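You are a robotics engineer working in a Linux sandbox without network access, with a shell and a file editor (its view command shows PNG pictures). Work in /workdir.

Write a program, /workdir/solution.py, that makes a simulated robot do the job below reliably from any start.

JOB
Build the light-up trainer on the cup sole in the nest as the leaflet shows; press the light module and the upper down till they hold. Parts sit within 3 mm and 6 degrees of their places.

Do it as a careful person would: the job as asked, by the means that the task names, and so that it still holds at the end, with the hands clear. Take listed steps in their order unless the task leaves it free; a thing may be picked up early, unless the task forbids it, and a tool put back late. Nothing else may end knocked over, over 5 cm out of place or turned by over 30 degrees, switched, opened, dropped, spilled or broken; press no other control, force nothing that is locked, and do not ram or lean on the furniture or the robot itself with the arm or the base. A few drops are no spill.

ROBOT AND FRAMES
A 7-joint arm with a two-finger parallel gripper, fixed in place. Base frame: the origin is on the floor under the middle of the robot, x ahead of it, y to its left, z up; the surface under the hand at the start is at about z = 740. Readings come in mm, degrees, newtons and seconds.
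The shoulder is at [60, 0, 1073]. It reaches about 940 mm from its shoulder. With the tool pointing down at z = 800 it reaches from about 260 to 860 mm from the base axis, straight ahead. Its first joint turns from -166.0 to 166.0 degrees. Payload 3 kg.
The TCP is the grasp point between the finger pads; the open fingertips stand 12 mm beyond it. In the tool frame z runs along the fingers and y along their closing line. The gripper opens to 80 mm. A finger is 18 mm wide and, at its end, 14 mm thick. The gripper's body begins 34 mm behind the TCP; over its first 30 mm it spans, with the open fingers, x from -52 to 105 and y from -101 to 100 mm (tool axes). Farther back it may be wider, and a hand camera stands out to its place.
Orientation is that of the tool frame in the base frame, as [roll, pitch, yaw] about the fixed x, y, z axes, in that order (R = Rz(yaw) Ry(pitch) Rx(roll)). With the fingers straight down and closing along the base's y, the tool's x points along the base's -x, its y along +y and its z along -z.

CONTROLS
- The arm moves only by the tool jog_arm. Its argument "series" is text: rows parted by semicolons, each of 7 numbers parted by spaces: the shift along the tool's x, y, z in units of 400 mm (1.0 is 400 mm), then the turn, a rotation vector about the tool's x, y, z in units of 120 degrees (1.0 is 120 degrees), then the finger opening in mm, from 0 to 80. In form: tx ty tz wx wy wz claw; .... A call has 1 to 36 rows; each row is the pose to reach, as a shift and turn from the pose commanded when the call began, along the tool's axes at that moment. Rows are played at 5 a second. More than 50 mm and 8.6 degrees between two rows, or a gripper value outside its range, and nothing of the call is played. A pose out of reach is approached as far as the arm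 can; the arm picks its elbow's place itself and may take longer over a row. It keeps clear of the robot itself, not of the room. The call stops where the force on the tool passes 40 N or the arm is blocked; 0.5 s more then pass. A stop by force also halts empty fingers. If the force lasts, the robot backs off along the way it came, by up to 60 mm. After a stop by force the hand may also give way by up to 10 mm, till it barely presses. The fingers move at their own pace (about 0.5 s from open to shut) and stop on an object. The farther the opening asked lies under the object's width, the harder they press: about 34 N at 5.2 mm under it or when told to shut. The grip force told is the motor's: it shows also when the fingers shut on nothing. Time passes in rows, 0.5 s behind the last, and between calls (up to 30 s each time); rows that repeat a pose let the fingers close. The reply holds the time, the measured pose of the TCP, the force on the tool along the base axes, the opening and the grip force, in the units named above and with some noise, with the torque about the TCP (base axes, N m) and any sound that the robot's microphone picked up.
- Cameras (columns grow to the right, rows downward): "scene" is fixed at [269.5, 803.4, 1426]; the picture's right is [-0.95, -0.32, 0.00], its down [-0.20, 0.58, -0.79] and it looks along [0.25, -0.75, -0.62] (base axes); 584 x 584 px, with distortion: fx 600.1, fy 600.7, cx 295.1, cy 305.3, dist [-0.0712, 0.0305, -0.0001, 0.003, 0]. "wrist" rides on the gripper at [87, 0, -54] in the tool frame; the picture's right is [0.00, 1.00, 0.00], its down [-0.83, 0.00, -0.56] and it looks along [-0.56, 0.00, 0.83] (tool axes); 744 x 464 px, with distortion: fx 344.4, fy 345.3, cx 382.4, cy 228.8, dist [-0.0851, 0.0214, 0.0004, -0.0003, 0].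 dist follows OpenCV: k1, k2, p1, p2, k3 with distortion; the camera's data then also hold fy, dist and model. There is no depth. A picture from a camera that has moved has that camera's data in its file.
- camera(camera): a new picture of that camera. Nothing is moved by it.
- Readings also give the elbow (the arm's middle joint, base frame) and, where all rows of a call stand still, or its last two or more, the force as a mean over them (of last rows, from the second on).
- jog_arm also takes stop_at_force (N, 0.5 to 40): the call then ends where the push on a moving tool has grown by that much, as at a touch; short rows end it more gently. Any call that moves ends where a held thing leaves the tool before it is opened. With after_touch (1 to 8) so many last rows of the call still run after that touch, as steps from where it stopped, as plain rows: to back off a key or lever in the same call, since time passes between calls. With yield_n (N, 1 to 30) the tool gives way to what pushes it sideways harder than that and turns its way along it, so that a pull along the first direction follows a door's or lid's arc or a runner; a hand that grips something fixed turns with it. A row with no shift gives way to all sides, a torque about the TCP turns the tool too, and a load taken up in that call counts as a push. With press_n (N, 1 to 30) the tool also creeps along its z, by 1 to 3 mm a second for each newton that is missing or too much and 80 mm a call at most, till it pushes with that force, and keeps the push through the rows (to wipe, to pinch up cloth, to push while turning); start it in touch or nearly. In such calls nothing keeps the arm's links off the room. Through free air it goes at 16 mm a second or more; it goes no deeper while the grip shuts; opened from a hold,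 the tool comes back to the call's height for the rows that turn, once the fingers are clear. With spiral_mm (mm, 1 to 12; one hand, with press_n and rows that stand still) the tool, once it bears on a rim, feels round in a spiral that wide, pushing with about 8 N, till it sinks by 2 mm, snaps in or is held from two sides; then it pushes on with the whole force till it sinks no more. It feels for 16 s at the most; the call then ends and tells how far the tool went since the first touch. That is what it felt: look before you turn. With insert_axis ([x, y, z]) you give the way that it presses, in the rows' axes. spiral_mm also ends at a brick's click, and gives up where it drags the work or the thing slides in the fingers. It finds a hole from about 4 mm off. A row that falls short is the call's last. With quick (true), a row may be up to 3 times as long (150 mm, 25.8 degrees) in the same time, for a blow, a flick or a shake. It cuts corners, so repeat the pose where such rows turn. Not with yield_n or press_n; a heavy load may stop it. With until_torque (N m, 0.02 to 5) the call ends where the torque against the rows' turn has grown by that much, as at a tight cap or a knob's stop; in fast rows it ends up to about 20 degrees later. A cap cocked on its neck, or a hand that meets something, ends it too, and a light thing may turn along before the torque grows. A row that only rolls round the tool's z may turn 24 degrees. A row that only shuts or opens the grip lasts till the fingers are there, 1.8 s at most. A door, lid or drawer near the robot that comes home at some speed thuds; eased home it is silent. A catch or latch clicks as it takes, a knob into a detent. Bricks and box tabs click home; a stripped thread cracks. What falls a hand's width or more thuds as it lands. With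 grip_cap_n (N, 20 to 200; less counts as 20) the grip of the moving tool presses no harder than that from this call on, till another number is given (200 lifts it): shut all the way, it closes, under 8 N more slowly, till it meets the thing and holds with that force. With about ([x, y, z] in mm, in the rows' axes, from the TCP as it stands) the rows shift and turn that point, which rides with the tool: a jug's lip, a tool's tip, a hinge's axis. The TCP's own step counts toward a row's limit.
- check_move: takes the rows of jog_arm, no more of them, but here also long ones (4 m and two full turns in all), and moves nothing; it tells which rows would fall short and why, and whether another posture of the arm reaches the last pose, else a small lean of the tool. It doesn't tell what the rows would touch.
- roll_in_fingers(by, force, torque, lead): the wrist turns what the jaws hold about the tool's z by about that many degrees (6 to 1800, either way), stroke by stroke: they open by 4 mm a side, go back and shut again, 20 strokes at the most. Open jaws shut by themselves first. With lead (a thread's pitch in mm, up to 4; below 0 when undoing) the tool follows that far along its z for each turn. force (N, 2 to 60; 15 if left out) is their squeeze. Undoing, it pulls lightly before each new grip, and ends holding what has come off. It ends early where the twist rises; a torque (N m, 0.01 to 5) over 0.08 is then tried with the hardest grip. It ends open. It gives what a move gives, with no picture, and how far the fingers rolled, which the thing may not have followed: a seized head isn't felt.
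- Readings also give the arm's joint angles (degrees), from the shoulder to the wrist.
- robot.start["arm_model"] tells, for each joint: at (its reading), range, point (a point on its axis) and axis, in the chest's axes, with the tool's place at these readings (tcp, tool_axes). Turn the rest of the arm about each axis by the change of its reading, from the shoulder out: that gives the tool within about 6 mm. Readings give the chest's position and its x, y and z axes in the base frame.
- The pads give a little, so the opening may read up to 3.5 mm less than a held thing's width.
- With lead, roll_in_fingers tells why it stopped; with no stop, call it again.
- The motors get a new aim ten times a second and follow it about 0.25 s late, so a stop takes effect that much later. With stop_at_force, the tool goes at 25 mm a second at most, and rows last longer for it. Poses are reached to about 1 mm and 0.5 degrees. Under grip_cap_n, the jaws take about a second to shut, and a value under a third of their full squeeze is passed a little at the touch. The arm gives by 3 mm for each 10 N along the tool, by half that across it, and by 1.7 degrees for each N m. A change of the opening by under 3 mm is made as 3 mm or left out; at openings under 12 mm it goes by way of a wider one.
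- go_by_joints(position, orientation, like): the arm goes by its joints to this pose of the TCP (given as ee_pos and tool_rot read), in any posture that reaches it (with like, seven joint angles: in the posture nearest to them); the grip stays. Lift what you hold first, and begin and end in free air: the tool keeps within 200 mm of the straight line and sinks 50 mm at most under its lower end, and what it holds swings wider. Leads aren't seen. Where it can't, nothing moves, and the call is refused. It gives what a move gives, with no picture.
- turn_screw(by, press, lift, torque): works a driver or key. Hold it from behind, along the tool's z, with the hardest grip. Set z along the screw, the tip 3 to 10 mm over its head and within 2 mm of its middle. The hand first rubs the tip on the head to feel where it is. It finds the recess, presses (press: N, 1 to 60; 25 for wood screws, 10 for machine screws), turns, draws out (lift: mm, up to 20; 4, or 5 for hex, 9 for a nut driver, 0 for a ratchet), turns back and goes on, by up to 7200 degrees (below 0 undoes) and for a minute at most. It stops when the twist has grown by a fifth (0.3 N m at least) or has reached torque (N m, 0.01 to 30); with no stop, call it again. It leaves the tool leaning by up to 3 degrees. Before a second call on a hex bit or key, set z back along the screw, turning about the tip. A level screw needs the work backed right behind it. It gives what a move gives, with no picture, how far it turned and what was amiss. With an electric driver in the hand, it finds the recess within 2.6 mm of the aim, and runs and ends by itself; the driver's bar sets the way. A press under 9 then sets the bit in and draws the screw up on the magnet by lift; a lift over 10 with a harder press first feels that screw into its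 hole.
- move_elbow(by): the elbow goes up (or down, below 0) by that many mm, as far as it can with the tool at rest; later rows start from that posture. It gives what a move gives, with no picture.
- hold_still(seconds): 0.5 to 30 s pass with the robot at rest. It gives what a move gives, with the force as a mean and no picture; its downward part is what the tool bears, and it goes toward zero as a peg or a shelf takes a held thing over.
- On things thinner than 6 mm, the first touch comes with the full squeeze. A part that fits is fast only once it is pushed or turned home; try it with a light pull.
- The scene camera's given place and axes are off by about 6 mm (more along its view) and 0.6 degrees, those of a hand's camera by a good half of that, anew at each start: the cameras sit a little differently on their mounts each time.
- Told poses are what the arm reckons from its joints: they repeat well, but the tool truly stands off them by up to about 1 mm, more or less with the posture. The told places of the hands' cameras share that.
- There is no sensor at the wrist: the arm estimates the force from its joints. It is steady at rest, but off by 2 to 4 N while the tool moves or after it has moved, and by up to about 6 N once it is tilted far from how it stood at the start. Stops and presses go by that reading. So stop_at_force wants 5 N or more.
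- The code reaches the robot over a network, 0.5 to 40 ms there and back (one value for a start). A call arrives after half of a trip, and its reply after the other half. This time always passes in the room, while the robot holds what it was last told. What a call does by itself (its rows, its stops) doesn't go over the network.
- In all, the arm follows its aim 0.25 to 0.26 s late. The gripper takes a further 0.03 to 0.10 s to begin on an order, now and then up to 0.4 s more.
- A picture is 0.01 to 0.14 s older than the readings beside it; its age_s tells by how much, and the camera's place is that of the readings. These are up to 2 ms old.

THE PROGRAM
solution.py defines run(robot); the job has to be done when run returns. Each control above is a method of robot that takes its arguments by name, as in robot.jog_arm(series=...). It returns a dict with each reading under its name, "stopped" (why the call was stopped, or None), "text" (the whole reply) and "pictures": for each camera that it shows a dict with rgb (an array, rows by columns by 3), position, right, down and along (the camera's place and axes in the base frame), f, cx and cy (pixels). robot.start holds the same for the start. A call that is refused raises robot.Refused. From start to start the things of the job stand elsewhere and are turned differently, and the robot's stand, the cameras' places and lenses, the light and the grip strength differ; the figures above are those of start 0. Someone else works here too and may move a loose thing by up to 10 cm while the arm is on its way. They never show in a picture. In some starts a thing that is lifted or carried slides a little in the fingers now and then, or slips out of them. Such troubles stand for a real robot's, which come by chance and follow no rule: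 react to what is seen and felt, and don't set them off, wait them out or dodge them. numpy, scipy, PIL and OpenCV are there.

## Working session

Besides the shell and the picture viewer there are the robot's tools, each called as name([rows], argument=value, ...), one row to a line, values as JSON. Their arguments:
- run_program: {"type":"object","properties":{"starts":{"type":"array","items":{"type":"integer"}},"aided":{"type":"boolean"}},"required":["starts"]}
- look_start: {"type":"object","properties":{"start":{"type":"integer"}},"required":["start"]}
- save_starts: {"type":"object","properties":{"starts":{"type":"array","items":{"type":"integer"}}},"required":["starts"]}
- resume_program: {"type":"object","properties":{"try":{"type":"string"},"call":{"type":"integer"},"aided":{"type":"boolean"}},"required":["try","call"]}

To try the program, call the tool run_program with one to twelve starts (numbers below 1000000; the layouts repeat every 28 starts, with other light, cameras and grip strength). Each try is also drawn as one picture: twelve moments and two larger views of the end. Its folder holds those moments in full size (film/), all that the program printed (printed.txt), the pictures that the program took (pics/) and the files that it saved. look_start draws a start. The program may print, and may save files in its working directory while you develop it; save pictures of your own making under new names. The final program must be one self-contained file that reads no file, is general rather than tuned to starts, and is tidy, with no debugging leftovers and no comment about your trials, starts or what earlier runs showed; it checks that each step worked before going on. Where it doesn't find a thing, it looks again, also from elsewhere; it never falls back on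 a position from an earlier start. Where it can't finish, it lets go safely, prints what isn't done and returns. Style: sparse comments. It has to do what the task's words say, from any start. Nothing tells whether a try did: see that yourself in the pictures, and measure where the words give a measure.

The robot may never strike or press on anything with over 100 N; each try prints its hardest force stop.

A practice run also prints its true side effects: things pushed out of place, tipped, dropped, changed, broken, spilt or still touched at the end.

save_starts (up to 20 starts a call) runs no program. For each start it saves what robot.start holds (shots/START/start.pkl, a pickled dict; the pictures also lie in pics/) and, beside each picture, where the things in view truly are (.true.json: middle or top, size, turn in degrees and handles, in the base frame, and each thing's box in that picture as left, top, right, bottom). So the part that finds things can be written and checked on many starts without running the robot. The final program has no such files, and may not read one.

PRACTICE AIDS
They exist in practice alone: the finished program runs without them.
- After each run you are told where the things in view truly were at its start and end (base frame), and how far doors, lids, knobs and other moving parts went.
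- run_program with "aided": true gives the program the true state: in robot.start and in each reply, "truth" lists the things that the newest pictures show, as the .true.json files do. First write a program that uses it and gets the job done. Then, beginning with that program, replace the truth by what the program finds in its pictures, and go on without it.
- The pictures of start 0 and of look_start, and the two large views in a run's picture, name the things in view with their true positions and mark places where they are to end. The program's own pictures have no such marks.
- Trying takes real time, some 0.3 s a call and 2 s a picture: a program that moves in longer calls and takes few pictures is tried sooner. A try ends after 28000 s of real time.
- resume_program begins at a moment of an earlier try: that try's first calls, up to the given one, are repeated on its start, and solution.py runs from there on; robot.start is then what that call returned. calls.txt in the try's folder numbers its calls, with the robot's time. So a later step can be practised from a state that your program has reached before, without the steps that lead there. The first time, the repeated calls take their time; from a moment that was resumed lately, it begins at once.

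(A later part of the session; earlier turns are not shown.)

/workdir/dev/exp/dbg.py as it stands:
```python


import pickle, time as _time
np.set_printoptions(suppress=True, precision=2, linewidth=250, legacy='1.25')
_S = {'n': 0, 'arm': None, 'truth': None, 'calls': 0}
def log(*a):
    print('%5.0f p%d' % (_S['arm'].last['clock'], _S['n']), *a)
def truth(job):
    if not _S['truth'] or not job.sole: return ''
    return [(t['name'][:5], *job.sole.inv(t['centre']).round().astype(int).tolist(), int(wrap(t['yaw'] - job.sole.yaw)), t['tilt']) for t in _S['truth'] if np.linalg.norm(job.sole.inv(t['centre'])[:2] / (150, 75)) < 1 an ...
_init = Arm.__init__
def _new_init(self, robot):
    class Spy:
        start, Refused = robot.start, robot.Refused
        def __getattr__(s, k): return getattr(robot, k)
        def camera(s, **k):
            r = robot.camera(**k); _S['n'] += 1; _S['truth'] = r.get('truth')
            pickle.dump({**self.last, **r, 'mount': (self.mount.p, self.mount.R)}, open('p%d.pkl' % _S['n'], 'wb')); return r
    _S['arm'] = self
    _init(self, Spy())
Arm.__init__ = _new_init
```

run_program(starts=[0], aided=true)

```text
start 0: the program ran to its end; ended at 1330 s after 889 calls; force stops 0; side effects: none; picture: runs/026_start0/film.png
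truly, at the start (base frame, mm): heel pod middle [715.0, -16.0, 747.0], turned -103.0 degrees; heel pod middle [791.0, -176.0, 747.0], turned 96.0 degrees; heel pod middle [521.0, -209.0, 747.0], turned 138.0 degrees; forefoot pod middle [468.0, -222.0, 747.0], turned -56.0 degrees; forefoot pod middle [645.0, -246.0, 747.0], turned -31.0 degrees; light bar middle [589.0, -125.0, 747.0], turned 85.0 degrees; light bar middle [489.0, -314.0, 747.0], turned -155.0 degrees; arch support middle [769.0, -222.0, 747.0], turned -67.0 degrees; toe pad middle [741.0, 45.0, 748.0], turned 159.0 degrees; midsole middle [471.0, 299.0, 744.0], turned 91.0 degrees; light module middle [481.0, 123.0, 747.0], turned 67.0 degrees; lasted upper middle [675.0, 348.0, 774.0], turned 114.0 degrees; side ring middle [549.0, -560.0, 750.0], turned -92.0 degrees
truly, at the end (base frame, mm): light bar middle [635.0, 74.0, 762.0], turned 90.0 degrees; arch support middle [610.0, 38.0, 762.0], turned -90.0 degrees; toe pad middle [614.0, -34.0, 762.0], turned -90.0 degrees; midsole middle [604.0, 70.0, 788.0], turned -78.0 degrees; lasted upper middle [675.0, 348.0, 774.0], turned 114.0 degrees; side ring middle [549.0, -560.0, 750.0], turned -92.0 degrees; side ring middle [646.0, -560.0, 750.0], turned -88.0 degrees
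[('cup s', 2, 1, 5, 0, 0)]
 1012 p129 survey [('light module', [774.0, -528.0, 748.0], 180, 0.73), ('lasted upper', [674.0, 348.0, 776.0], 96, 1.0)]
 1058 p137 survey [('light module', [774.0, -528.0, 748.0], 180, 0.73), ('lasted upper', [674.0, 348.0, 776.0], 96, 1.0)]
 1100 p145 survey [('light module', [774.0, -528.0, 748.0], 180, 0.73), ('lasted upper', [674.0, 348.0, 776.0], 96, 1.0)]
Trouble: no midsole was found
 1100 p145   at (313.8 -337.3 983.7 | 179.8 -11.9 120.2) 32.3  of reach, approached as far as the arm can: row 1|chest position: [-0.0, 0.0, 1073.0]|chest axes: [[1.0, 0.0, 0.0], [0.0, 1.0, 0.0], [0.0, 0.0, 1.0]] [('midso', -22, -6, 27, 11, 6)]
 1132 p153 survey [('light module', [774.0, -528.0, 748.0], 180, 0.73), ('lasted upper', [674.0, 348.0, 776.0], 96, 1.0)]
 1170 p161 survey [('light module', [774.0, -528.0, 748.0], 180, 0.73), ('lasted upper', [674.0, 348.0, 776.0], 96, 1.0), ('light module', [772.0, -577.0, 748.0], 180, 0.65)]
 1214 p169 survey [('light module', [774.0, -528.0, 748.0], 180, 0.73), ('lasted upper', [674.0, 348.0, 776.0], 96, 1.0), ('light module', [772.0, -577.0, 748.0], 180, 0.65), ('light module', [770.0, -554.0, 751.0], 90, 0.66)]
Trouble: no midsole was found
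 1214 p169   at (620.8 368.9 984.4 | 180.0 -11.8 -120.0) 32.3 llow a turn about the tool's z of: [160.0, -190.0]|chest position: [-0.0, 0.0, 1073.0]|chest axes: [[1.0, 0.0, 0.0], [0.0, 1.0, 0.0], [0.0, 0.0, 1.0]] [('midso', -22, -6, 27, 11, 6), ('cup s', 2, 1, 5, 0, 0)]
 1246 p177 survey [('light module', [774.0, -528.0, 748.0], 180, 0.73), ('lasted upper', [674.0, 348.0, 776.0], 96, 1.0), ('light module', [772.0, -577.0, 748.0], 180, 0.65), ('light module', [770.0, -554.0, 751.0], 90, 0.66)]
 1286 p185 survey [('light module', [774.0, -528.0, 748.0], 180, 0.73), ('lasted upper', [674.0, 348.0, 776.0], 96, 1.0), ('light module', [772.0, -577.0, 748.0], 180, 0.65), ('light module', [770.0, -554.0, 751.0], 90, 0.66)]
 1329 p193 survey [('light module', [774.0, -528.0, 748.0], 180, 0.73), ('lasted upper', [674.0, 348.0, 776.0], 96, 1.0), ('light module', [772.0, -577.0, 748.0], 180, 0.65), ('light module', [770.0, -554.0, 751.0], 90, 0.66)]
Trouble: no midsole was found
 1329 p193   at (313.8 -432.5 985.1 | -179.8 -12.0 -119.6) 32.3  of reach, approached as far as the arm can: row 1|chest position: [-0.0, 0.0, 1073.0]|chest axes: [[1.0, 0.0, 0.0], [0.0, 1.0, 0.0], [0.0, 0.0, 1.0]] [('midso', -22, -6, 27, 11, 6)]
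Not done: fitting the midsole, fitting the upper
```

```bash
cd /workdir; cat runs/026_start0/printed.txt | cut -c1-220 | head -150
```

```text
    5 p1 nest 0.80579686 (607.0 45.0 761.6 | 0.0 0.0 -90.0)
   28 p6 calibrated (1.4 1.1 1.6 | -0.2 0.3 -0.4) (609.7 47.7 761.3 | 0.0 0.0 -89.8) 0.11552173707742994
   58 p14 survey [('heel pod', [791.0, -175.0, 748.0], 0, 0.95), ('light bar', [588.0, -125.0, 748.0], 0, 0.85), ('arch support', [769.0, -222.0, 748.0], 0, 0.88), ('light module', [774.0, -528.0, 748.0], 180, 0.73), ('f
   63 p15 examine heel pod [((714.8 -15.4 740.0 | 0.0 0.0 -3.8), 0.97), ((791.2 -175.5 740.0 | 0.0 0.0 7.9), 0.96)]
   66 p16 last look heel pod (-0.0 0.5 0.0 | 0.0 0.0 0.0) [1.   1.   0.79] opening 36.0
   77 p17 gripped 17.3 held (-0.4 0.0 -0.0 | -0.2 -0.0 -0.1) seen (-3.4 -0.1 3.0 | -0.2 -1.9 -0.1)
   83 p18 hover heel pod slide (1.3 0.0 0.1 | 0.0 -2.4 -0.0) 1.0 sole [ 0.31 -0.07  0.  ]
   94 p18 lower [0. 0.] [ 0.48  0.79 -0.26] tip 4.33
  104 p18 felt -0.47318099338701813
  110 p19 sole [-0.2  -0.55  0.  ] [('heel ', -88, 0, 1, 47, 0), ('cup s', 2, 0, 5, 0, 0)]
  110 p19 sits heel pod (-0.1 -0.7 0.0 | 0.0 0.0 0.0) 0.62 0.97
  117 p20 examine heel pod [((790.2 -175.5 740.0 | 0.0 0.0 7.2), 0.93)]
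  117 p20 shift heel pod [-14. 749. 756.  14.   4. -15.] [-30. 671. 756. 150.   8.  13.]
  123 p21 last look heel pod (0.8 -0.4 0.0 | 0.0 0.0 0.0) [1.   1.   0.67] opening 25.949875458685085
  130 p22 gripped 18.2 held (0.4 0.0 0.0 | 0.3 0.2 -0.1) seen (-1.4 -0.1 1.3 | 0.3 -1.1 -0.1)
  148 p23 examine heel pod [((640.9 -332.6 740.0 | 0.0 0.0 -6.5), 0.96), ((519.1 -208.2 740.0 | 0.0 0.0 -18.0), 0.97)]
  150 p24 last look heel pod (0.2 -0.2 0.0 | 0.0 0.0 0.0) [1. 1. 1.] opening 35.95717846477207
  159 p25 gripped 17.6 held (-0.2 0.0 0.1 | 0.3 -0.0 0.2) seen (-2.0 0.2 1.3 | 0.3 -2.6 0.2)
  167 p26 hover heel pod slide (0.1 -0.1 0.4 | -0.0 -1.5 0.0) 0.91 sole [-0.09 -0.29  0.  ]
  172 p26 lower [0. 0.] [0.2  0.16 3.76] tip 8.5
  180 p26 felt -0.10506315423970136
  190 p27 sole [-0.1  -0.22  0.  ] [('heel ', -88, 0, 1, 47, 0), ('heel ', -63, 17, 1, -3, 0), ('cup s', 2, 0, 5, 0, 0)]
  190 p27 sits heel pod (-0.5 0.5 0.0 | 0.0 0.0 0.0) 0.71 1.0
  194 p28 examine heel pod [((520.7 -209.0 740.0 | 0.0 0.0 8.5), 0.97)]
  198 p29 last look heel pod (0.5 0.3 0.0 | 0.0 0.0 0.0) [1.   1.   0.99] opening 35.95717846477207
  205 p30 gripped 17.6 held (-0.0 0.0 -0.3 | -0.0 0.0 0.2) seen (-1.7 -0.2 1.5 | -0.0 -3.9 0.2)
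  211 p31 hover heel pod slide (-0.7 -0.0 0.4 | 0.0 0.8 0.0) 0.67 sole [-0.07 -0.28  0.  ]
  222 p31 lower [0. 0.] [-0.27 -0.04  3.82] tip 8.1
  230 p31 felt -0.6992668441863543
  235 p32 sole [ 0.39 -0.22  0.  ] [('heel ', -88, 1, 1, 47, 0), ('heel ', -63, 17, 1, -3, 0), ('heel ', -63, -15, 1, -92, 0), ('cup s', 1, 1, 5, 0, 0)]
  235 p32 sits heel pod (-0.7 -0.1 0.0 | 0.0 0.0 0.0) 0.67 1.0
  237 p33 examine light bar [((488.8 -314.0 740.0 | 0.0 0.0 27.0), 0.94)]
  242 p34 examine light bar [((588.6 -124.6 740.0 | 0.0 0.0 85.2), 0.98)]
  242 p34 shift light bar [-13. 543. 756.  99.   0.   0.] [-19. 552. 756.  75.   0.   0.]
  245 p35 last look light bar (0.6 0.0 0.0 | 0.0 0.0 0.3) [1.   0.93 0.91] opening 24.0
  253 p36 gripped 7.0 held (0.2 0.0 -0.2 | 0.0 0.0 0.1) seen (-1.7 -0.3 1.5 | -0.0 -4.6 0.1)
  266 p37 examine light bar [((579.3 -183.0 740.0 | 0.0 0.0 56.0), 0.9)]
  270 p38 last look light bar (0.2 -0.1 0.0 | 0.0 0.0 0.1) [0.92 1.   0.88] opening 46.0
  279 p39 gripped 28.8 held (0.3 0.0 0.1 | -0.0 0.2 -0.1) seen (-1.0 -0.1 0.6 | 0.0 -0.0 -0.1)
  286 p40 hover light bar slide (-1.9 -0.2 0.7 | -0.0 7.5 -0.0) 0.8 sole [0.34 0.06 0.  ]
  291 p40 lower [0. 0.] [0.39 0.21 3.26] tip 7.98
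  298 p40 felt -0.3166225160208569
  307 p41 sole [0.54 0.21 0.  ] [('light', -27, 25, 1, 179, 0), ('cup s', 1, 1, 5, 0, 0)]
  307 p41 sits light bar (-0.7 0.5 0.0 | 0.0 0.0 0.4) 0.62 0.9
  312 p42 examine light bar []
  317 p43 examine light bar [((488.8 -313.5 740.0 | 0.0 0.0 25.1), 0.96)]
  322 p44 last look light bar (0.6 0.3 0.0 | 0.0 0.0 0.0) [0.85 1.   0.82] opening 46.0
  331 p45 gripped 28.8 held (-0.2 0.0 0.1 | -0.2 -0.1 -0.1) seen (-2.1 -0.2 1.3 | -0.2 1.5 -0.1)
  338 p46 hover light bar slide (2.7 0.0 -0.3 | 0.0 -4.3 -0.0) 0.8 sole [0.76 0.09 0.  ]
  346 p46 lower [0. 0.] [0.29 0.43 3.71] tip 8.37
  355 p46 felt -0.02942135000591861
  359 p47 sole [-0.21  0.62  0.  ] [('light', -27, 25, 1, 179, 0), ('light', -26, -25, 1, 0, 0), ('cup s', 1, 0, 5, 0, 0)]
  359 p47 sits light bar (-0.8 -0.5 0.0 | 0.0 0.0 1.0) 0.81 1.0
  361 p48 examine light module [((480.9 123.3 740.0 | 0.0 0.0 67.3), 0.8)]
  364 p49 last look light module (0.2 0.2 0.0 | 0.0 0.0 -0.1) [0.83 1.   0.67] opening 44.0
  376 p50 gripped 26.9 held (-0.6 0.0 -0.3 | 0.1 -0.0 0.1) seen (-1.3 -0.0 0.7 | 0.1 -1.6 0.1)
  380 p51 hover light module slide (8.3 0.0 -7.1 | 0.0 5.4 -0.0) 0.59 sole [0.15 0.5  0.  ]
  391 p51 lower [0. 0.] [-0.53  0.09  1.69] tip 5.94
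  399 p51 felt 1.7391028283188916
  400 p51 press 12 [-28.79   0.9    9.84] 0
  402 p51 press 22 [-28.87   0.98   8.74] 1
  406 p52 sole [0.15 0.54 0.  ] [('light', -29, 0, 2, 179, 0), ('cup s', 1, 1, 5, 0, 0)]
  406 p52 sits light module (-0.6 0.1 0.0 | 0.0 0.0 0.3) 0.68 0.81
  411 p53 examine arch support [((769.0 -221.9 740.0 | 0.0 0.0 113.2), 0.87)]
  417 p54 last look arch support (0.0 0.9 0.0 | 0.0 0.0 -0.4) [1.   1.   0.93] opening 34.00000000000001
  427 p55 gripped 17.0 held (0.1 0.0 -0.1 | -0.1 0.1 0.2) seen (0.2 -0.0 -0.5 | -0.1 0.6 0.2)
  433 p56 hover arch support slide (-1.0 -0.2 1.4 | -0.0 -0.6 -0.0) 0.84 sole [0.6  0.23 0.  ]
  443 p56 lower [0. 0.] [-0.18  0.11 -0.63] tip 3.85
  451 p56 felt -0.24848620757086337
  455 p57 sole [0.25 0.48 0.  ] [('arch ', 9, -1, 1, 0, 0), ('cup s', 1, 1, 5, 0, 0)]
  455 p57 sits arch support (-0.5 -0.3 0.0 | 0.0 0.0 0.1) 0.99 1.0
  458 p58 examine forefoot pod [((644.5 -245.6 740.0 | 0.0 0.0 36.3), 0.95)]
  461 p59 last look forefoot pod (0.0 0.0 0.0 | 0.0 0.0 0.0) [0. 1. 0.] opening 36.0
Trouble: the forefoot pod has been moved
  461 p59   at (643.1 -245.4 809.1 | 179.8 -0.1 155.9) 35.8 llow a turn about the tool's z of: [150.0, -240.0]|chest position: [-0.0, 0.0, 1073.0]|chest axes: [[1.0, 0.0, 0.0], [0.0, 1.0, 0.0], [0.0, 0.0, 1.0]] [('arch '
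  464 p60 examine forefoot pod [((619.9 -309.6 740.0 | 0.0 0.0 -33.0), 0.97)]
  469 p61 examine forefoot pod [((619.8 -309.3 740.0 | 0.0 0.0 33.2), 0.94), ((467.4 -221.8 740.0 | 0.0 0.0 -15.5), 0.96)]
  471 p62 examine forefoot pod [((619.7 -309.3 740.0 | 0.0 0.0 -29.2), 0.97), ((466.7 -221.7 740.0 | 0.0 0.0 -15.9), 0.97)]
  476 p63 last look forefoot pod (0.2 0.1 0.0 | 0.0 0.0 0.0) [1.   1.   0.82] opening 36.0
  488 p64 gripped 17.6 held (-0.0 0.0 0.4 | -0.2 -0.2 0.3) seen (-2.1 -0.2 1.9 | -0.2 -3.4 0.3)
  493 p65 hover forefoot pod slide (-0.6 -0.1 0.7 | 0.0 0.1 0.0) 0.98 sole [0.08 0.44 0.  ]
  501 p65 lower [0. 0.] [-0.05 -0.09 -1.2 ] tip 3.81
  508 p65 felt -0.7891954475230705
  512 p66 sole [0.51 0.64 0.  ] [('foref', 44, 20, 1, 82, 0), ('cup s', 1, 1, 5, 0, 0)]
  512 p66 sits forefoot pod (-0.6 0.0 0.0 | 0.0 0.0 0.0) 0.63 0.98
  515 p67 examine forefoot pod [((467.9 -221.7 740.0 | 0.0 0.0 33.9), 0.96)]
  518 p68 last look forefoot pod (0.1 0.1 0.0 | 0.0 0.0 0.0) [1.   1.   0.82] opening 36.0
  524 p69 gripped 17.6 held (-0.1 -0.0 -0.0 | -0.0 0.0 -0.0) seen (-2.2 -0.1 2.7 | 0.0 -3.7 -0.0)
  529 p70 hover forefoot pod slide (0.9 -0.0 0.1 | 0.0 -2.9 -0.0) 0.97 sole [0.33 0.4  0.  ]
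  535 p70 lower [0. 0.] [-0.18  0.02  0.02] tip 4.58
  543 p70 felt 0.08302816035882188
  547 p71 sole [0.23 0.5  0.  ] [('foref', 45, -16, 1, 60, 0), ('foref', 44, 20, 1, 82, 0), ('cup s', 1, 1, 5, 0, 0)]
  547 p71 sits forefoot pod (-0.0 0.0 0.0 | 0.0 0.0 0.0) 0.76 1.0
  549 p72 examine toe pad [((741.4 45.2 740.0 | 0.0 0.0 159.7), 0.93)]
  549 p72 shift toe pad [  4. 683. 756. -24.   0.   0.] [-13. 687. 756.  -7.   0.   0.]
  552 p73 last look toe pad (-0.4 0.3 0.0 | 0.0 0.0 0.0) [1.   1.   0.94] opening 59.39999999999999
  562 p74 gripped 40.0 held (-0.1 -0.0 -0.2 | 0.0 0.1 0.0) seen (-1.0 -0.3 0.3 | -0.0 -2.6 0.0)
  575 p75 examine toe pad [((729.7 -151.9 740.0 | 0.0 0.0 159.2), 0.93)]
  575 p75 shift toe pad [-13. 687. 756. 172.   0.   0.] [-13. 687. 756.  -8.   0.   0.]
  584 p76 last look toe pad (0.7 -0.1 0.0 | 0.0 0.0 0.1) [1.   1.   0.84] opening 59.399999999999984
  594 p77 gripped 40.0 held (0.2 0.0 0.1 | 0.3 0.0 -0.2) seen (-1.1 -0.1 0.5 | 0.3 -2.9 -0.2)
  613 p78 examine toe pad [((730.5 -152.1 740.0 | 0.0 0.0 -20.1), 0.94)]
  613 p78 shift toe pad [-13. 688. 756.  -7.   0.   0.] [-13. 687. 756.  -7.   0.   0.]
  616 p79 last look toe pad (-0.2 0.0 0.0 | 0.0 0.0 -0.0) [1.   1.   0.82] opening 59.39999999999999
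  628 p80 gripped 40.0 held (0.2 -0.0 0.0 | -0.2 -0.3 0.1) seen (-1.7 0.0 0.5 | -0.2 -3.7 0.1)
  640 p81 examine toe pad [((730.7 -152.5 740.0 | 0.0 0.0 -21.2), 0.94)]
  640 p81 shift toe pad [-13. 688. 756.  -8.   0.   0.] [-13. 687. 756.  -8.   0.   0.]
  642 p82 last look toe pad (-0.0 -0.0 0.0 | 0.0 0.0 0.2) [1.   1.   0.83] opening 59.39999999999999
  650 p83 gripped 40.0 held (0.0 -0.0 0.1 | 0.2 0.1 0.2) seen (-1.3 0.5 0.2 | 0.2 -2.4 0.2)
Trouble: the toe pad cannot be brought into a good place
  659 p83   at (730.5 -152.3 806.1 | 179.8 0.2 159.2) 58.9 llow a turn about the tool's z of: [140.0, -240.0]|chest position: [-0.0, 0.0, 1073.0]|chest axes: [[1.0, 0.0, 0.0], [0.0, 1.0, 0.0], [0.0, 0.0, 1.0]] [('cup s',
  663 p84 examine toe pad [((730.8 -152.4 740.0 | 0.0 0.0 -22.4), 0.94)]
  663 p84 shift toe pad [-13. 688. 756. -10.   0.   0.] [-13. 687. 756. -10.   0.   0.]
  666 p85 last look toe pad (0.3 -0.0 0.0 | 0.0 0.0 -0.0) [1.   1.   0.84] opening 59.39999999999999
  674 p86 gripped 40.0 held (-0.1 -0.0 0.2 | 0.0 -0.1 -0.0) seen (-1.2 0.2 1.0 | 0.0 -3.7 -0.0)
  686 p87 examine toe pad [((729.9 -152.8 740.0 | 0.0 0.0 -22.4), 0.93)]
  686 p87 shift toe pad [-13. 687. 756. -10.   0.   0.] [-13. 687. 756. -10.   0.   0.]
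  690 p88 last look toe pad (-0.1 0.1 0.0 | 0.0 0.0 0.0) [1.   1.   0.79] opening 59.39999999999999
  702 p89 gripped 40.0 held (0.8 0.0 -0.2 | 0.2 -0.2 -0.1) seen (-1.3 0.0 0.7 | 0.2 -3.9 -0.1)
  714 p90 examine toe pad [((730.5 -151.9 740.0 | 0.0 0.0 -23.1), 0.94)]
  714 p90 shift toe pad [-13. 688. 756. -10.   0.   0.] [-13. 687. 756. -10.   0.   0.]
  716 p91 last look toe pad (-0.1 -0.0 0.0 | 0.0 0.0 0.0) [1.   1.   0.84] opening 59.39999999999999
  727 p92 gripped 40.0 held (0.1 0.0 -0.1 | 0.2 -0.1 -0.2) seen (-1.6 0.1 1.8 | 0.2 -3.5 -0.2)
  740 p93 examine toe pad [((730.0 -151.6 740.0 | 0.0 0.0 -23.1), 0.94)]
  740 p93 shift toe pad [-13. 687. 756. -10.   0.   0.] [-13. 687. 756. -10.   0.   0.]
  743 p94 last look toe pad (-0.0 -0.2 0.0 | 0.0 0.0 0.0) [1.   1.   0.82] opening 59.39999999999999
  750 p95 gripped 40.0 held (0.1 0.0 0.0 | -0.1 -0.2 0.0) seen (-1.7 -0.3 1.9 | -0.1 -5.1 0.0)
Trouble: the toe pad cannot be brought into a good place
  761 p95   at (730.1 -151.6 805.6 | -179.9 0.0 157.0) 59.2 llow a turn about the tool's z of: [130.0, -250.0]|chest position: [-0.0, 0.0, 1073.0]|chest axes: [[1.0, 0.0, 0.0], [0.0, 1.0, 0.0], [0.0, 0.0, 1.0]] [('cup s'
  764 p96 examine toe pad [((730.4 -151.7 740.0 | 0.0 0.0 -23.1), 0.94)]
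  764 p96 shift toe pad [-13. 688. 756. -10.   0.   0.] [-13. 687. 756. -10.   0.   0.]
  767 p97 last look toe pad (-0.4 0.1 0.0 | 0.0 0.0 0.4) [1.   1.   0.81] opening 59.39999999999999
  775 p98 gripped 40.0 held (0.1 -0.0 0.1 | 0.0 0.2 0.1) seen (-2.0 -0.2 2.3 | -0.0 -4.5 0.1)
  787 p99 examine toe pad [((730.1 -151.7 740.0 | 0.0 0.0 -23.6), 0.94)]
  787 p99 shift toe pad [-13. 687. 756. -11.   0.   0.] [-13. 687. 756. -11.   0.   0.]
  790 p100 last look toe pad (0.0 -0.2 0.0 | 0.0 0.0 0.1) [1.   1.   0.82] opening 59.4
  796 p101 gripped 40.0 held (-0.2 -0.0 -0.0 | 0.1 -0.1 -0.0) seen (-1.7 -0.2 1.6 | 0.1 -4.7 -0.0)
  809 p102 examine toe pad [((730.4 -152.2 740.0 | 0.0 0.0 -23.7), 0.94)]
  809 p102 shift toe pad [-13. 688. 756. -11.   0.   0.] [-13. 687. 756. -11.   0.   0.]
  812 p103 last look toe pad (0.1 -0.2 0.0 | 0.0 0.0 0.1) [1.   1.   0.83] opening 59.39999999999999
  821 p104 gripped 40.0 held (-0.0 0.0 -0.2 | -0.2 0.1 0.2) seen (-1.8 -0.3 2.0 | -0.2 -4.8 0.2)
  834 p105 examine toe pad [((730.2 -151.8 740.0 | 0.0 0.0 -24.0), 0.94)]
  834 p105 shift toe pad [-13. 687. 756. -11.   0.   0.] [-13. 687. 756. -11.   0.   0.]
  836 p106 last look toe pad (-0.0 -0.2 0.0 | 0.0 0.0 0.0) [1.  1.  0.8] opening 59.4
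  842 p107 gripped 40.3 held (0.1 -0.0 -0.0 | 0.1 -0.2 -0.1) seen (-1.6 0.1 -0.3 | 0.1 -3.9 -0.1)
Trouble: the toe pad cannot be brought into a good place
  852 p107   at (730.2 -151.9 806.0 | -179.9 -0.1 156.0) 59.5 llow a turn about the tool's z of: [130.0, -250.0]|chest position: [-0.0, 0.0, 1073.0]|chest axes: [[1.0, 0.0, 0.0], [0.0, 1.0, 0.0], [0.0, 0.0, 1.0]] [('cup 
  855 p108 examine toe pad [((731.0 -152.0 740.0 | 0.0 0.0 -23.8), 0.94)]
  855 p108 shift toe pad [-13. 688. 756. -11.   0.   0.] [-13. 687. 756. -11.   0.   0.]
  858 p109 last look toe pad (0.3 -0.3 0.0 | 0.0 0.0 -0.0) [1.   1.   0.84] opening 59.400000000000006
```

```bash
cd /workdir/dev; wc -l src/*.py exp/dbg.py; cat mk.sh; cat src/00_base.py src/10_models.py
```

```text
  172 src/00_base.py
  119 src/10_models.py
  374 src/20_vision.py
  188 src/30_arm.py
   65 src/40_bench.py
   70 src/50_grips.py
  405 src/60_job.py
   21 exp/dbg.py
 1414 total
#!/bin/bash
# usage: mk.sh final | mk.sh [extra files]
cd /workdir
if [ "$1" = final ]; then cat dev/src/*.py | grep -v '#D$' > solution.py; else cat dev/src/*.py dev/exp/dbg.py "$@" > solution.py; fi
python -m py_compile solution.py && wc -l solution.py
"""Builds the light-up trainer on the cup sole in the nest. Units: mm, degrees, newtons."""
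from contextlib import suppress
from copy import copy
from functools import cache, partial
from itertools import product

import cv2
import numpy as np
from scipy.ndimage import map_coordinates
from scipy.spatial import ConvexHull
from scipy.spatial.transform import Rotation

# ---------------------------------------------------------------- geometry

TABLE = 740.0
DOWN = np.diag([-1.0, 1.0, -1.0])
UP = np.array([0.0, 0.0, 1.0])


def vec(*a):
    return np.array(a, float)


def unit(a):
    return a / np.linalg.norm(a, axis=-1, keepdims=True)


def turn(w):
    return Rotation.from_rotvec(w, degrees=True).as_matrix()


def rotvec(R):
    return Rotation.from_matrix(R).as_rotvec(degrees=True)


def rx(a):
    return turn([a, 0, 0])


def ry(a):
    return turn([0, a, 0])


def rz(a):
    return turn([0, 0, a])


def wrap(a, period=360.0):
    return (a + period / 2) % period - period / 2


def heading(v):
    return np.degrees(np.arctan2(v[1], v[0]))


class Pose:
    def __init__(self, p=(0, 0, 0), R=np.eye(3)):
        self.p, self.R = np.array(p, float), np.array(R, float)

    def __call__(self, points):
        return np.asarray(points, float) @ self.R.T + self.p

    def __matmul__(self, other):
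        return Pose(self(other.p), self.R @ other.R)

    def __add__(self, shift):
        return Pose(self.p + shift, self.R)

    def __sub__(self, shift):
        return Pose(self.p - shift, self.R)

    def __repr__(self):
        return '(%.1f %.1f %.1f | %.1f %.1f %.1f)' % (*self.p, *Rotation.from_matrix(self.R).as_euler('xyz', True))

    @property
    def inv(self):
        return Pose(-self.p @ self.R, self.R.T)

    @property
    def yaw(self):
        return heading(self.R[:, 0])

    @property
    def tilt(self):
        return np.degrees(np.arccos(np.clip(self.R[2, 2], -1, 1)))

    def moved(self, d):
        """Shifted by d[:3] and turned about its own origin by d[3:], both in the outer frame."""
        return Pose(self.p + d[:3], turn(d[3:]) @ self.R)

    def gap(self, other):
        return np.linalg.norm(self.p - other.p), np.linalg.norm(rotvec(self.R.T @ other.R))


def flat(x, y, z, yaw):
    return Pose((x, y, z), rz(yaw))


def lift(xy, z):
    return np.c_[xy, np.broadcast_to(z, len(xy))]


def disc(r, n=32):
    a = np.arange(n) * 2 * np.pi / n
    return r * np.c_[np.cos(a), np.sin(a)]


def rounded(length, width, r, n=4):
    a = np.linspace(0, np.pi / 2, n)
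    corners = [(1, 1), (-1, 1), (-1, -1), (1, -1)]
    return np.vstack([vec(*c) * vec(length / 2 - r, width / 2 - r)
                      + r * np.c_[np.cos(a + k * np.pi / 2), np.sin(a + k * np.pi / 2)]
                      for k, c in enumerate(corners)])


def grown(outline, by):
    """A counter-clockwise outline with each side moved outward."""
    side = unit(np.roll(outline, -1, 0) - outline)
    n = np.c_[side[:, 1], -side[:, 0]]
    m = n + np.roll(n, 1, 0)
    return outline + by * m / np.sum(m * n, 1, keepdims=True)


def along(outline, spacing):
    """Evenly spaced points of a closed outline, and its direction at each."""
    ring = np.vstack([outline, outline[:1]])
    s = np.r_[0, np.cumsum(np.linalg.norm(np.diff(ring, axis=0), axis=1))]
    n = int(s[-1] / spacing)
    at = (np.arange(n) + 0.5) * s[-1] / n
    k = np.searchsorted(s, at) - 1
    side = unit(ring[k + 1] - ring[k])
    return ring[k] + side * (at - s[k])[:, None], side


def box(x0, x1, y0, y1, z0, z1):
    return vec(*[(x, y, z) for x in (x0, x1) for y in (y0, y1) for z in (z0, z1)])


def slab(outline, z0, z1):
    return np.vstack([lift(outline, z0), lift(outline, z1)])


class Solid:
    """A convex body."""

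    def __init__(self, points, planes=None):
        if planes is None:
            shell = ConvexHull(points)
            points, planes = points[shell.vertices], np.unique(shell.equations.round(3), axis=0)
        self.points, self.planes = points, planes
        self.low, self.high = points.min(0), points.max(0)

    def at(self, pose):
        n = self.planes[:, :3] @ pose.R.T
        return Solid(pose(self.points), np.c_[n, self.planes[:, 3] - n @ pose.p])

    def beyond(self, points):
        return (points @ self.planes[:, :3].T + self.planes[:, 3]).min(0).max()


def clearance(these, those, enough=30.0):
    """A lower bound of the least distance between two lists of solids, up to `enough`."""
    if not these or not those:
        return enough
    low, high = np.array([b.low for b in those]), np.array([b.high for b in those])
    for a in these:
        apart = np.maximum(low - a.high, a.low - high).max(1)
        for k in np.flatnonzero(apart < enough):
            enough = min(enough, max(apart[k], a.beyond(those[k].points), those[k].beyond(a.points)))
    return enough


# ---------------------------------------------------------------- the kit
# The sole's frame: x to the toe, z up, origin on the floor inside the cup.
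# Each part's frame has its origin under its middle and lies like the sole's once it is fitted.

FLOOR = 21.6
RIM = 22.0
HEIGHT = 15.0
POCKET_DEPTH = 6.6
MIDSOLE_THICKNESS = 8.0
UPPER_HEIGHT = 115.0
WALL = vec((-108, 0), (-106, -9), (-100, -17), (-90, -23.5), (-80, -27), (-60, -31), (-40, -34), (-20, -36.5),
           (0, -39), (30, -41), (50, -39.6), (70, -34), (90, -24), (100, -17), (108, -6), (110, 5), (107, 17),
           (100, 27.6), (90, 34), (70, 41), (50, 42.4), (30, 42), (0, 39.5), (-20, 37), (-40, 34), (-60, 31.5),
           (-80, 27), (-90, 23.5), (-100, 17), (-106, 9))

# Colours: a range of hue and the least saturation.
RED, ORANGE, YELLOW, GREEN = (-24, 12, 0.33), (13, 34, 0.45), (41, 58, 0.56), (90, 140, 0.25)
MINT, BLUE, PURPLE, PINK, TAN = (148, 182, 0.4), (195, 228, 0.36), (245, 280, 0.33), (300, 345, 0.25), (30, 50, 0.33)
DARK, PALE = 'dark', 'pale'


class Patch:
    """A convex piece of one colour. With `faces`, it shows from that side only."""

    def __init__(self, colour, points, faces=None):
        self.colour, self.points, self.faces = colour, points, faces
        self.middle = (points.min(0) + points.max(0)) / 2
        self.samples = np.vstack([points.mean(0) + (points - points.mean(0)) * k for k in (0.3, 0.6, 0.85)])

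    def shows(self, pose, eye):
        return self.faces is None or unit(pose.inv(eye.p) - self.middle) @ self.faces > 0.3


class Kind:
    """A kind of part. `rests` are the ways it can lie on a level, `period` the turn that maps it onto itself."""

    def __init__(self, name, points, patches, rests, period=360):
        self.name, self.points, self.patches, self.rests, self.period = name, points, patches, rests, period
        self.solid = Solid(points)
        self.middle = (points.min(0) + points.max(0)) / 2
        self.small = np.ptp(points[:, 0]) < 100


def small_kind(name, colour, outline, period, tipped, marks=()):
    inner = grown(outline, -0.8)
    points = np.vstack([lift(inner, 0.0), slab(outline, 0.8, HEIGHT - 0.8), lift(inner, HEIGHT)])
    rests = [Pose(-UP * (points @ R.T)[:, 2].min(), R) for R in [np.eye(3), *tipped]]
    kind = Kind(name, points, [Patch(colour, points), *marks], rests, period)
    kind.outline = outline
    return kind


def midsole_kind():
    fore = vec((9.5, -20.1), (25.2, -39.1), (45.1, -38.4), (60.2, -35.6), (75.2, -30.6), (91.4, -22.7), (100.2, -15.7),
               (105, -9.3), (107.6, -1.8), (108, 9.4), (105.5, 17.9), (100.8, 24.9), (96.7, 28.7), (88.3, 33.7),
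               (79.5, 36.9), (66, 39.9), (53.7, 41.2), (40.3, 41.3), (25.8, 40.2), (9.5, 20.5))
    heel = vec((-32.8, 20.5), (-42.8, 31.6), (-65.8, 28.7), (-81.9, 25), (-93.3, 20.1), (-100.8, 14.5), (-105.4, 6.9),
               (-106.3, -1), (-104.7, -8.1), (-99.4, -15.4), (-91, -20.8), (-76.6, -25.9), (-61.7, -28.8),
               (-43.1, -30.8), (-32.8, -20.1))
    waist = vec((-32.8, -20.1), (9.5, -20.1), (9.5, 20.5), (-32.8, 20.5))
    patches = [Patch(BLUE, slab(piece, 0.5, MIDSOLE_THICKNESS)) for piece in (waist, fore, heel)]
    return Kind('midsole', np.vstack([p.points for p in patches]), patches, [Pose()])


def upper_kind():
    cone = np.vstack([lift(rounded(61, 33, 13) + (-63.5, 0), 97.0), lift(rounded(58, 31.6, 13) + CONE, UPPER_HEIGHT)])
    toe = vec((56, -32, 33), (74, -31, 28), (90, -21, 30), (102, -10, 31), (106, 6, 31), (101, 20, 31), (89, 32, 28),
              (81, 35, 28), (58, 36, 33), (59, -14, 45), (58, 19, 44), (85, 5, 41))
    side = vec((-65, 30, 3), (-11, 37, 1), (30, 42, 1), (55, 42, 3), (55, 42, 25), (0, 38, 32), (-65, 32, 40))
    patches = [Patch(MINT, cone), Patch(PINK, side, vec(0, 1, 0)), Patch(PINK, side * (1, -0.96, 1), vec(0, -1, 0)),
               Patch(DARK, toe, UP), Patch(TAN, slab(grown(WALL, -2), 0, 3), -UP)]
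    body = np.vstack([slab(WALL[::2], 0, 28), slab(rounded(80, 48, 20, 3) + (-62, 0), 60, 100), toe])
    lying = [Pose(40.5 * UP, ry(-5.4) @ rx(roll)) for roll in (96, -96)]
    kind = Kind('lasted upper', np.vstack([body, cone]), patches, [Pose(), *lying])
    kind.body = Solid(body)
    return kind


CONE = vec(-64, 0)
HEEL_POD = small_kind('heel pod', ORANGE, disc(10), 0, [rx(90)])
FORE_POD = small_kind('forefoot pod', GREEN, disc(10), 0, [rx(90)])
BAR = small_kind('light bar', RED, rounded(30, 8, 1.5), 180, [rx(90), ry(90)])
MODULE = small_kind('light module', DARK, rounded(28, 22, 2.5), 180, [rx(90), ry(90)],
                    [Patch(PALE, lift(disc(7.5), HEIGHT), UP)])
ARCH = small_kind('arch support', PURPLE, rounded(18, 48, 4.5), 180, [ry(90)])
TOE_PAD = small_kind('toe pad', YELLOW, vec((-11, -20.5), (-9.5, -21.7), (3, -20), (11, -9), (11, 9), (3, 20),
                                            (-9.5, 21.7), (-11, 20.5)), 360, [ry(-90), ry(90)])
MIDSOLE, UPPER = midsole_kind(), upper_kind()
KINDS = [UPPER, MIDSOLE, HEEL_POD, BAR, MODULE, ARCH, FORE_POD, TOE_PAD]


class Pocket:
    """A place for a small part. The hand stands turned by `yaw` and shifted by `off` to keep clear of the wall."""

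    def __init__(self, kind, x, y, yaw=90, off=(0, 0)):
        self.kind, self.seat, self.yaw, self.off = kind, Pose((x, y, -POCKET_DEPTH)), yaw, vec(*off)
        self.outline = grown(kind.outline, 0.5 if kind.period else 0.42) + (x, y)


POCKETS = [Pocket(HEEL_POD, -89.1, 0, 0, (8, 0)), Pocket(HEEL_POD, -64, 15.5, 105), Pocket(HEEL_POD, -64, -15.5, 75),
           Pocket(BAR, -27, 25, off=(0, -3)), Pocket(BAR, -27, -25, off=(0, 3)), Pocket(MODULE, -29, 0),
           Pocket(ARCH, 9, 0), Pocket(FORE_POD, 44, 20), Pocket(FORE_POD, 44, -16), Pocket(TOE_PAD, 80, 4.1)]
MIDSOLE_SEAT = Pose((0, 0, HEIGHT - POCKET_DEPTH))
UPPER_SEAT = MIDSOLE_SEAT + MIDSOLE_THICKNESS * UP

NEST = [Solid(slab(rounded(296, 138, 8, 2) + (-3, 0), -FLOOR, -12)),
        Solid(slab(rounded(252, 122, 8, 2) + (-2.7, 0), -FLOOR, 0))]
CUP = Solid(slab(grown(WALL, 6.5), -10, RIM))

CAMERA = Pose((86.6, 0, -54), ry(-34.2) @ rz(90))


def finger_hulls(width):
    """What the two fingers hide from the hand camera, in the tool frame."""
    pad = box(-9, 9, -1, 14, -6, 12)
    shank = np.vstack([box(-9, 9, 8, 15, -6, -6), box(-11, 11, 6, 27, -45, -26)])
    return [(piece + (0, width / 2, 0)) * (1, side, 1) for piece in (pad, shank) for side in (1, -1)]
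```

```bash
cd /workdir; cat runs/026_start0/printed.txt | cut -c1-260 | sed -n '151,260p'
```

```text
  868 p110 gripped 40.0 held (-0.2 0.0 -0.1 | -0.4 0.1 -0.4) seen (-1.6 0.0 0.6 | -0.4 -3.0 -0.4)
  879 p111 examine toe pad [((730.8 -152.0 740.0 | 0.0 0.0 -24.0), 0.93)]
  879 p111 shift toe pad [-13. 688. 756. -11.   0.   0.] [-13. 687. 756. -11.   0.   0.]
  882 p112 last look toe pad (-0.1 -0.2 0.0 | 0.0 0.0 0.4) [1.   1.   0.81] opening 59.39999999999999
  891 p113 gripped 40.0 held (0.1 0.0 -0.2 | -0.3 0.2 -0.1) seen (-1.7 0.1 0.4 | -0.3 -2.6 -0.1)
  903 p114 examine toe pad [((730.3 -152.2 740.0 | 0.0 0.0 -25.5), 0.94)]
  907 p115 last look toe pad (0.4 0.2 0.0 | 0.0 0.0 -0.1) [1.   1.   0.84] opening 33.00000000000001
  914 p116 gripped 19.8 held (-0.2 0.0 -0.1 | 0.1 -0.2 0.1) seen (-2.5 -0.2 2.6 | 0.1 -4.1 0.1)
  919 p117 hover toe pad slide (0.9 -0.2 2.1 | 0.0 1.1 -0.0) 0.81 sole [0.25 0.41 0.  ]
  930 p117 lower [0. 0.] [-0.1   0.22  2.04] tip 6.58
  938 p117 felt -0.6211170554265664
  943 p118 sole [ 0.19 -0.39  0.  ] [('toe p', 82, 4, 1, 0, 0), ('cup s', 2, 1, 5, 0, 0)]
  943 p118 sits toe pad (1.6 0.1 0.0 | 0.0 0.0 0.0) 0.53 1.0
  947 p119 examine midsole [((471.3 298.6 740.0 | 0.0 0.0 91.0), 1.0)]
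  952 p120 last look midsole (0.2 -0.6 0.0 | 0.0 0.0 0.0) [1.   0.91 0.59] opening 56.6
  959 p121 gripped 35.2 held (-0.1 -0.0 -0.3 | -0.1 0.1 -0.3) seen (-6.2 -0.3 7.3 | -0.1 -0.4 -0.3)
Trouble: the part left the fingers
  969 p121   at (606.0 66.5 818.2 | -179.9 0.1 99.9) 29.1  axes: [[1.0, 0.0, 0.0], [0.0, 1.0, 0.0], [0.0, 0.0, 1.0]]|stopped in row 36: the held thing left the tool; the commanded pose is now the measured one [('cup s', 2, 1, 5, 0, 0)]
 1012 p129 survey [('light module', [774.0, -528.0, 748.0], 180, 0.73), ('lasted upper', [674.0, 348.0, 776.0], 96, 1.0)]
 1058 p137 survey [('light module', [774.0, -528.0, 748.0], 180, 0.73), ('lasted upper', [674.0, 348.0, 776.0], 96, 1.0)]
 1100 p145 survey [('light module', [774.0, -528.0, 748.0], 180, 0.73), ('lasted upper', [674.0, 348.0, 776.0], 96, 1.0)]
Trouble: no midsole was found
 1100 p145   at (313.8 -337.3 983.7 | 179.8 -11.9 120.2) 32.3  of reach, approached as far as the arm can: row 1|chest position: [-0.0, 0.0, 1073.0]|chest axes: [[1.0, 0.0, 0.0], [0.0, 1.0, 0.0], [0.0, 0.0, 1.0]] [('midso', -22, -6, 27, 11, 6)]
 1132 p153 survey [('light module', [774.0, -528.0, 748.0], 180, 0.73), ('lasted upper', [674.0, 348.0, 776.0], 96, 1.0)]
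 1170 p161 survey [('light module', [774.0, -528.0, 748.0], 180, 0.73), ('lasted upper', [674.0, 348.0, 776.0], 96, 1.0), ('light module', [772.0, -577.0, 748.0], 180, 0.65)]
 1214 p169 survey [('light module', [774.0, -528.0, 748.0], 180, 0.73), ('lasted upper', [674.0, 348.0, 776.0], 96, 1.0), ('light module', [772.0, -577.0, 748.0], 180, 0.65), ('light module', [770.0, -554.0, 751.0], 90, 0.66)]
Trouble: no midsole was found
 1214 p169   at (620.8 368.9 984.4 | 180.0 -11.8 -120.0) 32.3 llow a turn about the tool's z of: [160.0, -190.0]|chest position: [-0.0, 0.0, 1073.0]|chest axes: [[1.0, 0.0, 0.0], [0.0, 1.0, 0.0], [0.0, 0.0, 1.0]] [('midso', -22, -6, 27, 11, 6), ('cup s', 2, 1,
 1246 p177 survey [('light module', [774.0, -528.0, 748.0], 180, 0.73), ('lasted upper', [674.0, 348.0, 776.0], 96, 1.0), ('light module', [772.0, -577.0, 748.0], 180, 0.65), ('light module', [770.0, -554.0, 751.0], 90, 0.66)]
 1286 p185 survey [('light module', [774.0, -528.0, 748.0], 180, 0.73), ('lasted upper', [674.0, 348.0, 776.0], 96, 1.0), ('light module', [772.0, -577.0, 748.0], 180, 0.65), ('light module', [770.0, -554.0, 751.0], 90, 0.66)]
 1329 p193 survey [('light module', [774.0, -528.0, 748.0], 180, 0.73), ('lasted upper', [674.0, 348.0, 776.0], 96, 1.0), ('light module', [772.0, -577.0, 748.0], 180, 0.65), ('light module', [770.0, -554.0, 751.0], 90, 0.66)]
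Trouble: no midsole was found
 1329 p193   at (313.8 -432.5 985.1 | -179.8 -12.0 -119.6) 32.3  of reach, approached as far as the arm can: row 1|chest position: [-0.0, 0.0, 1073.0]|chest axes: [[1.0, 0.0, 0.0], [0.0, 1.0, 0.0], [0.0, 0.0, 1.0]] [('midso', -22, -6, 27, 11, 6)]
Not done: fitting the midsole, fitting the upper
```

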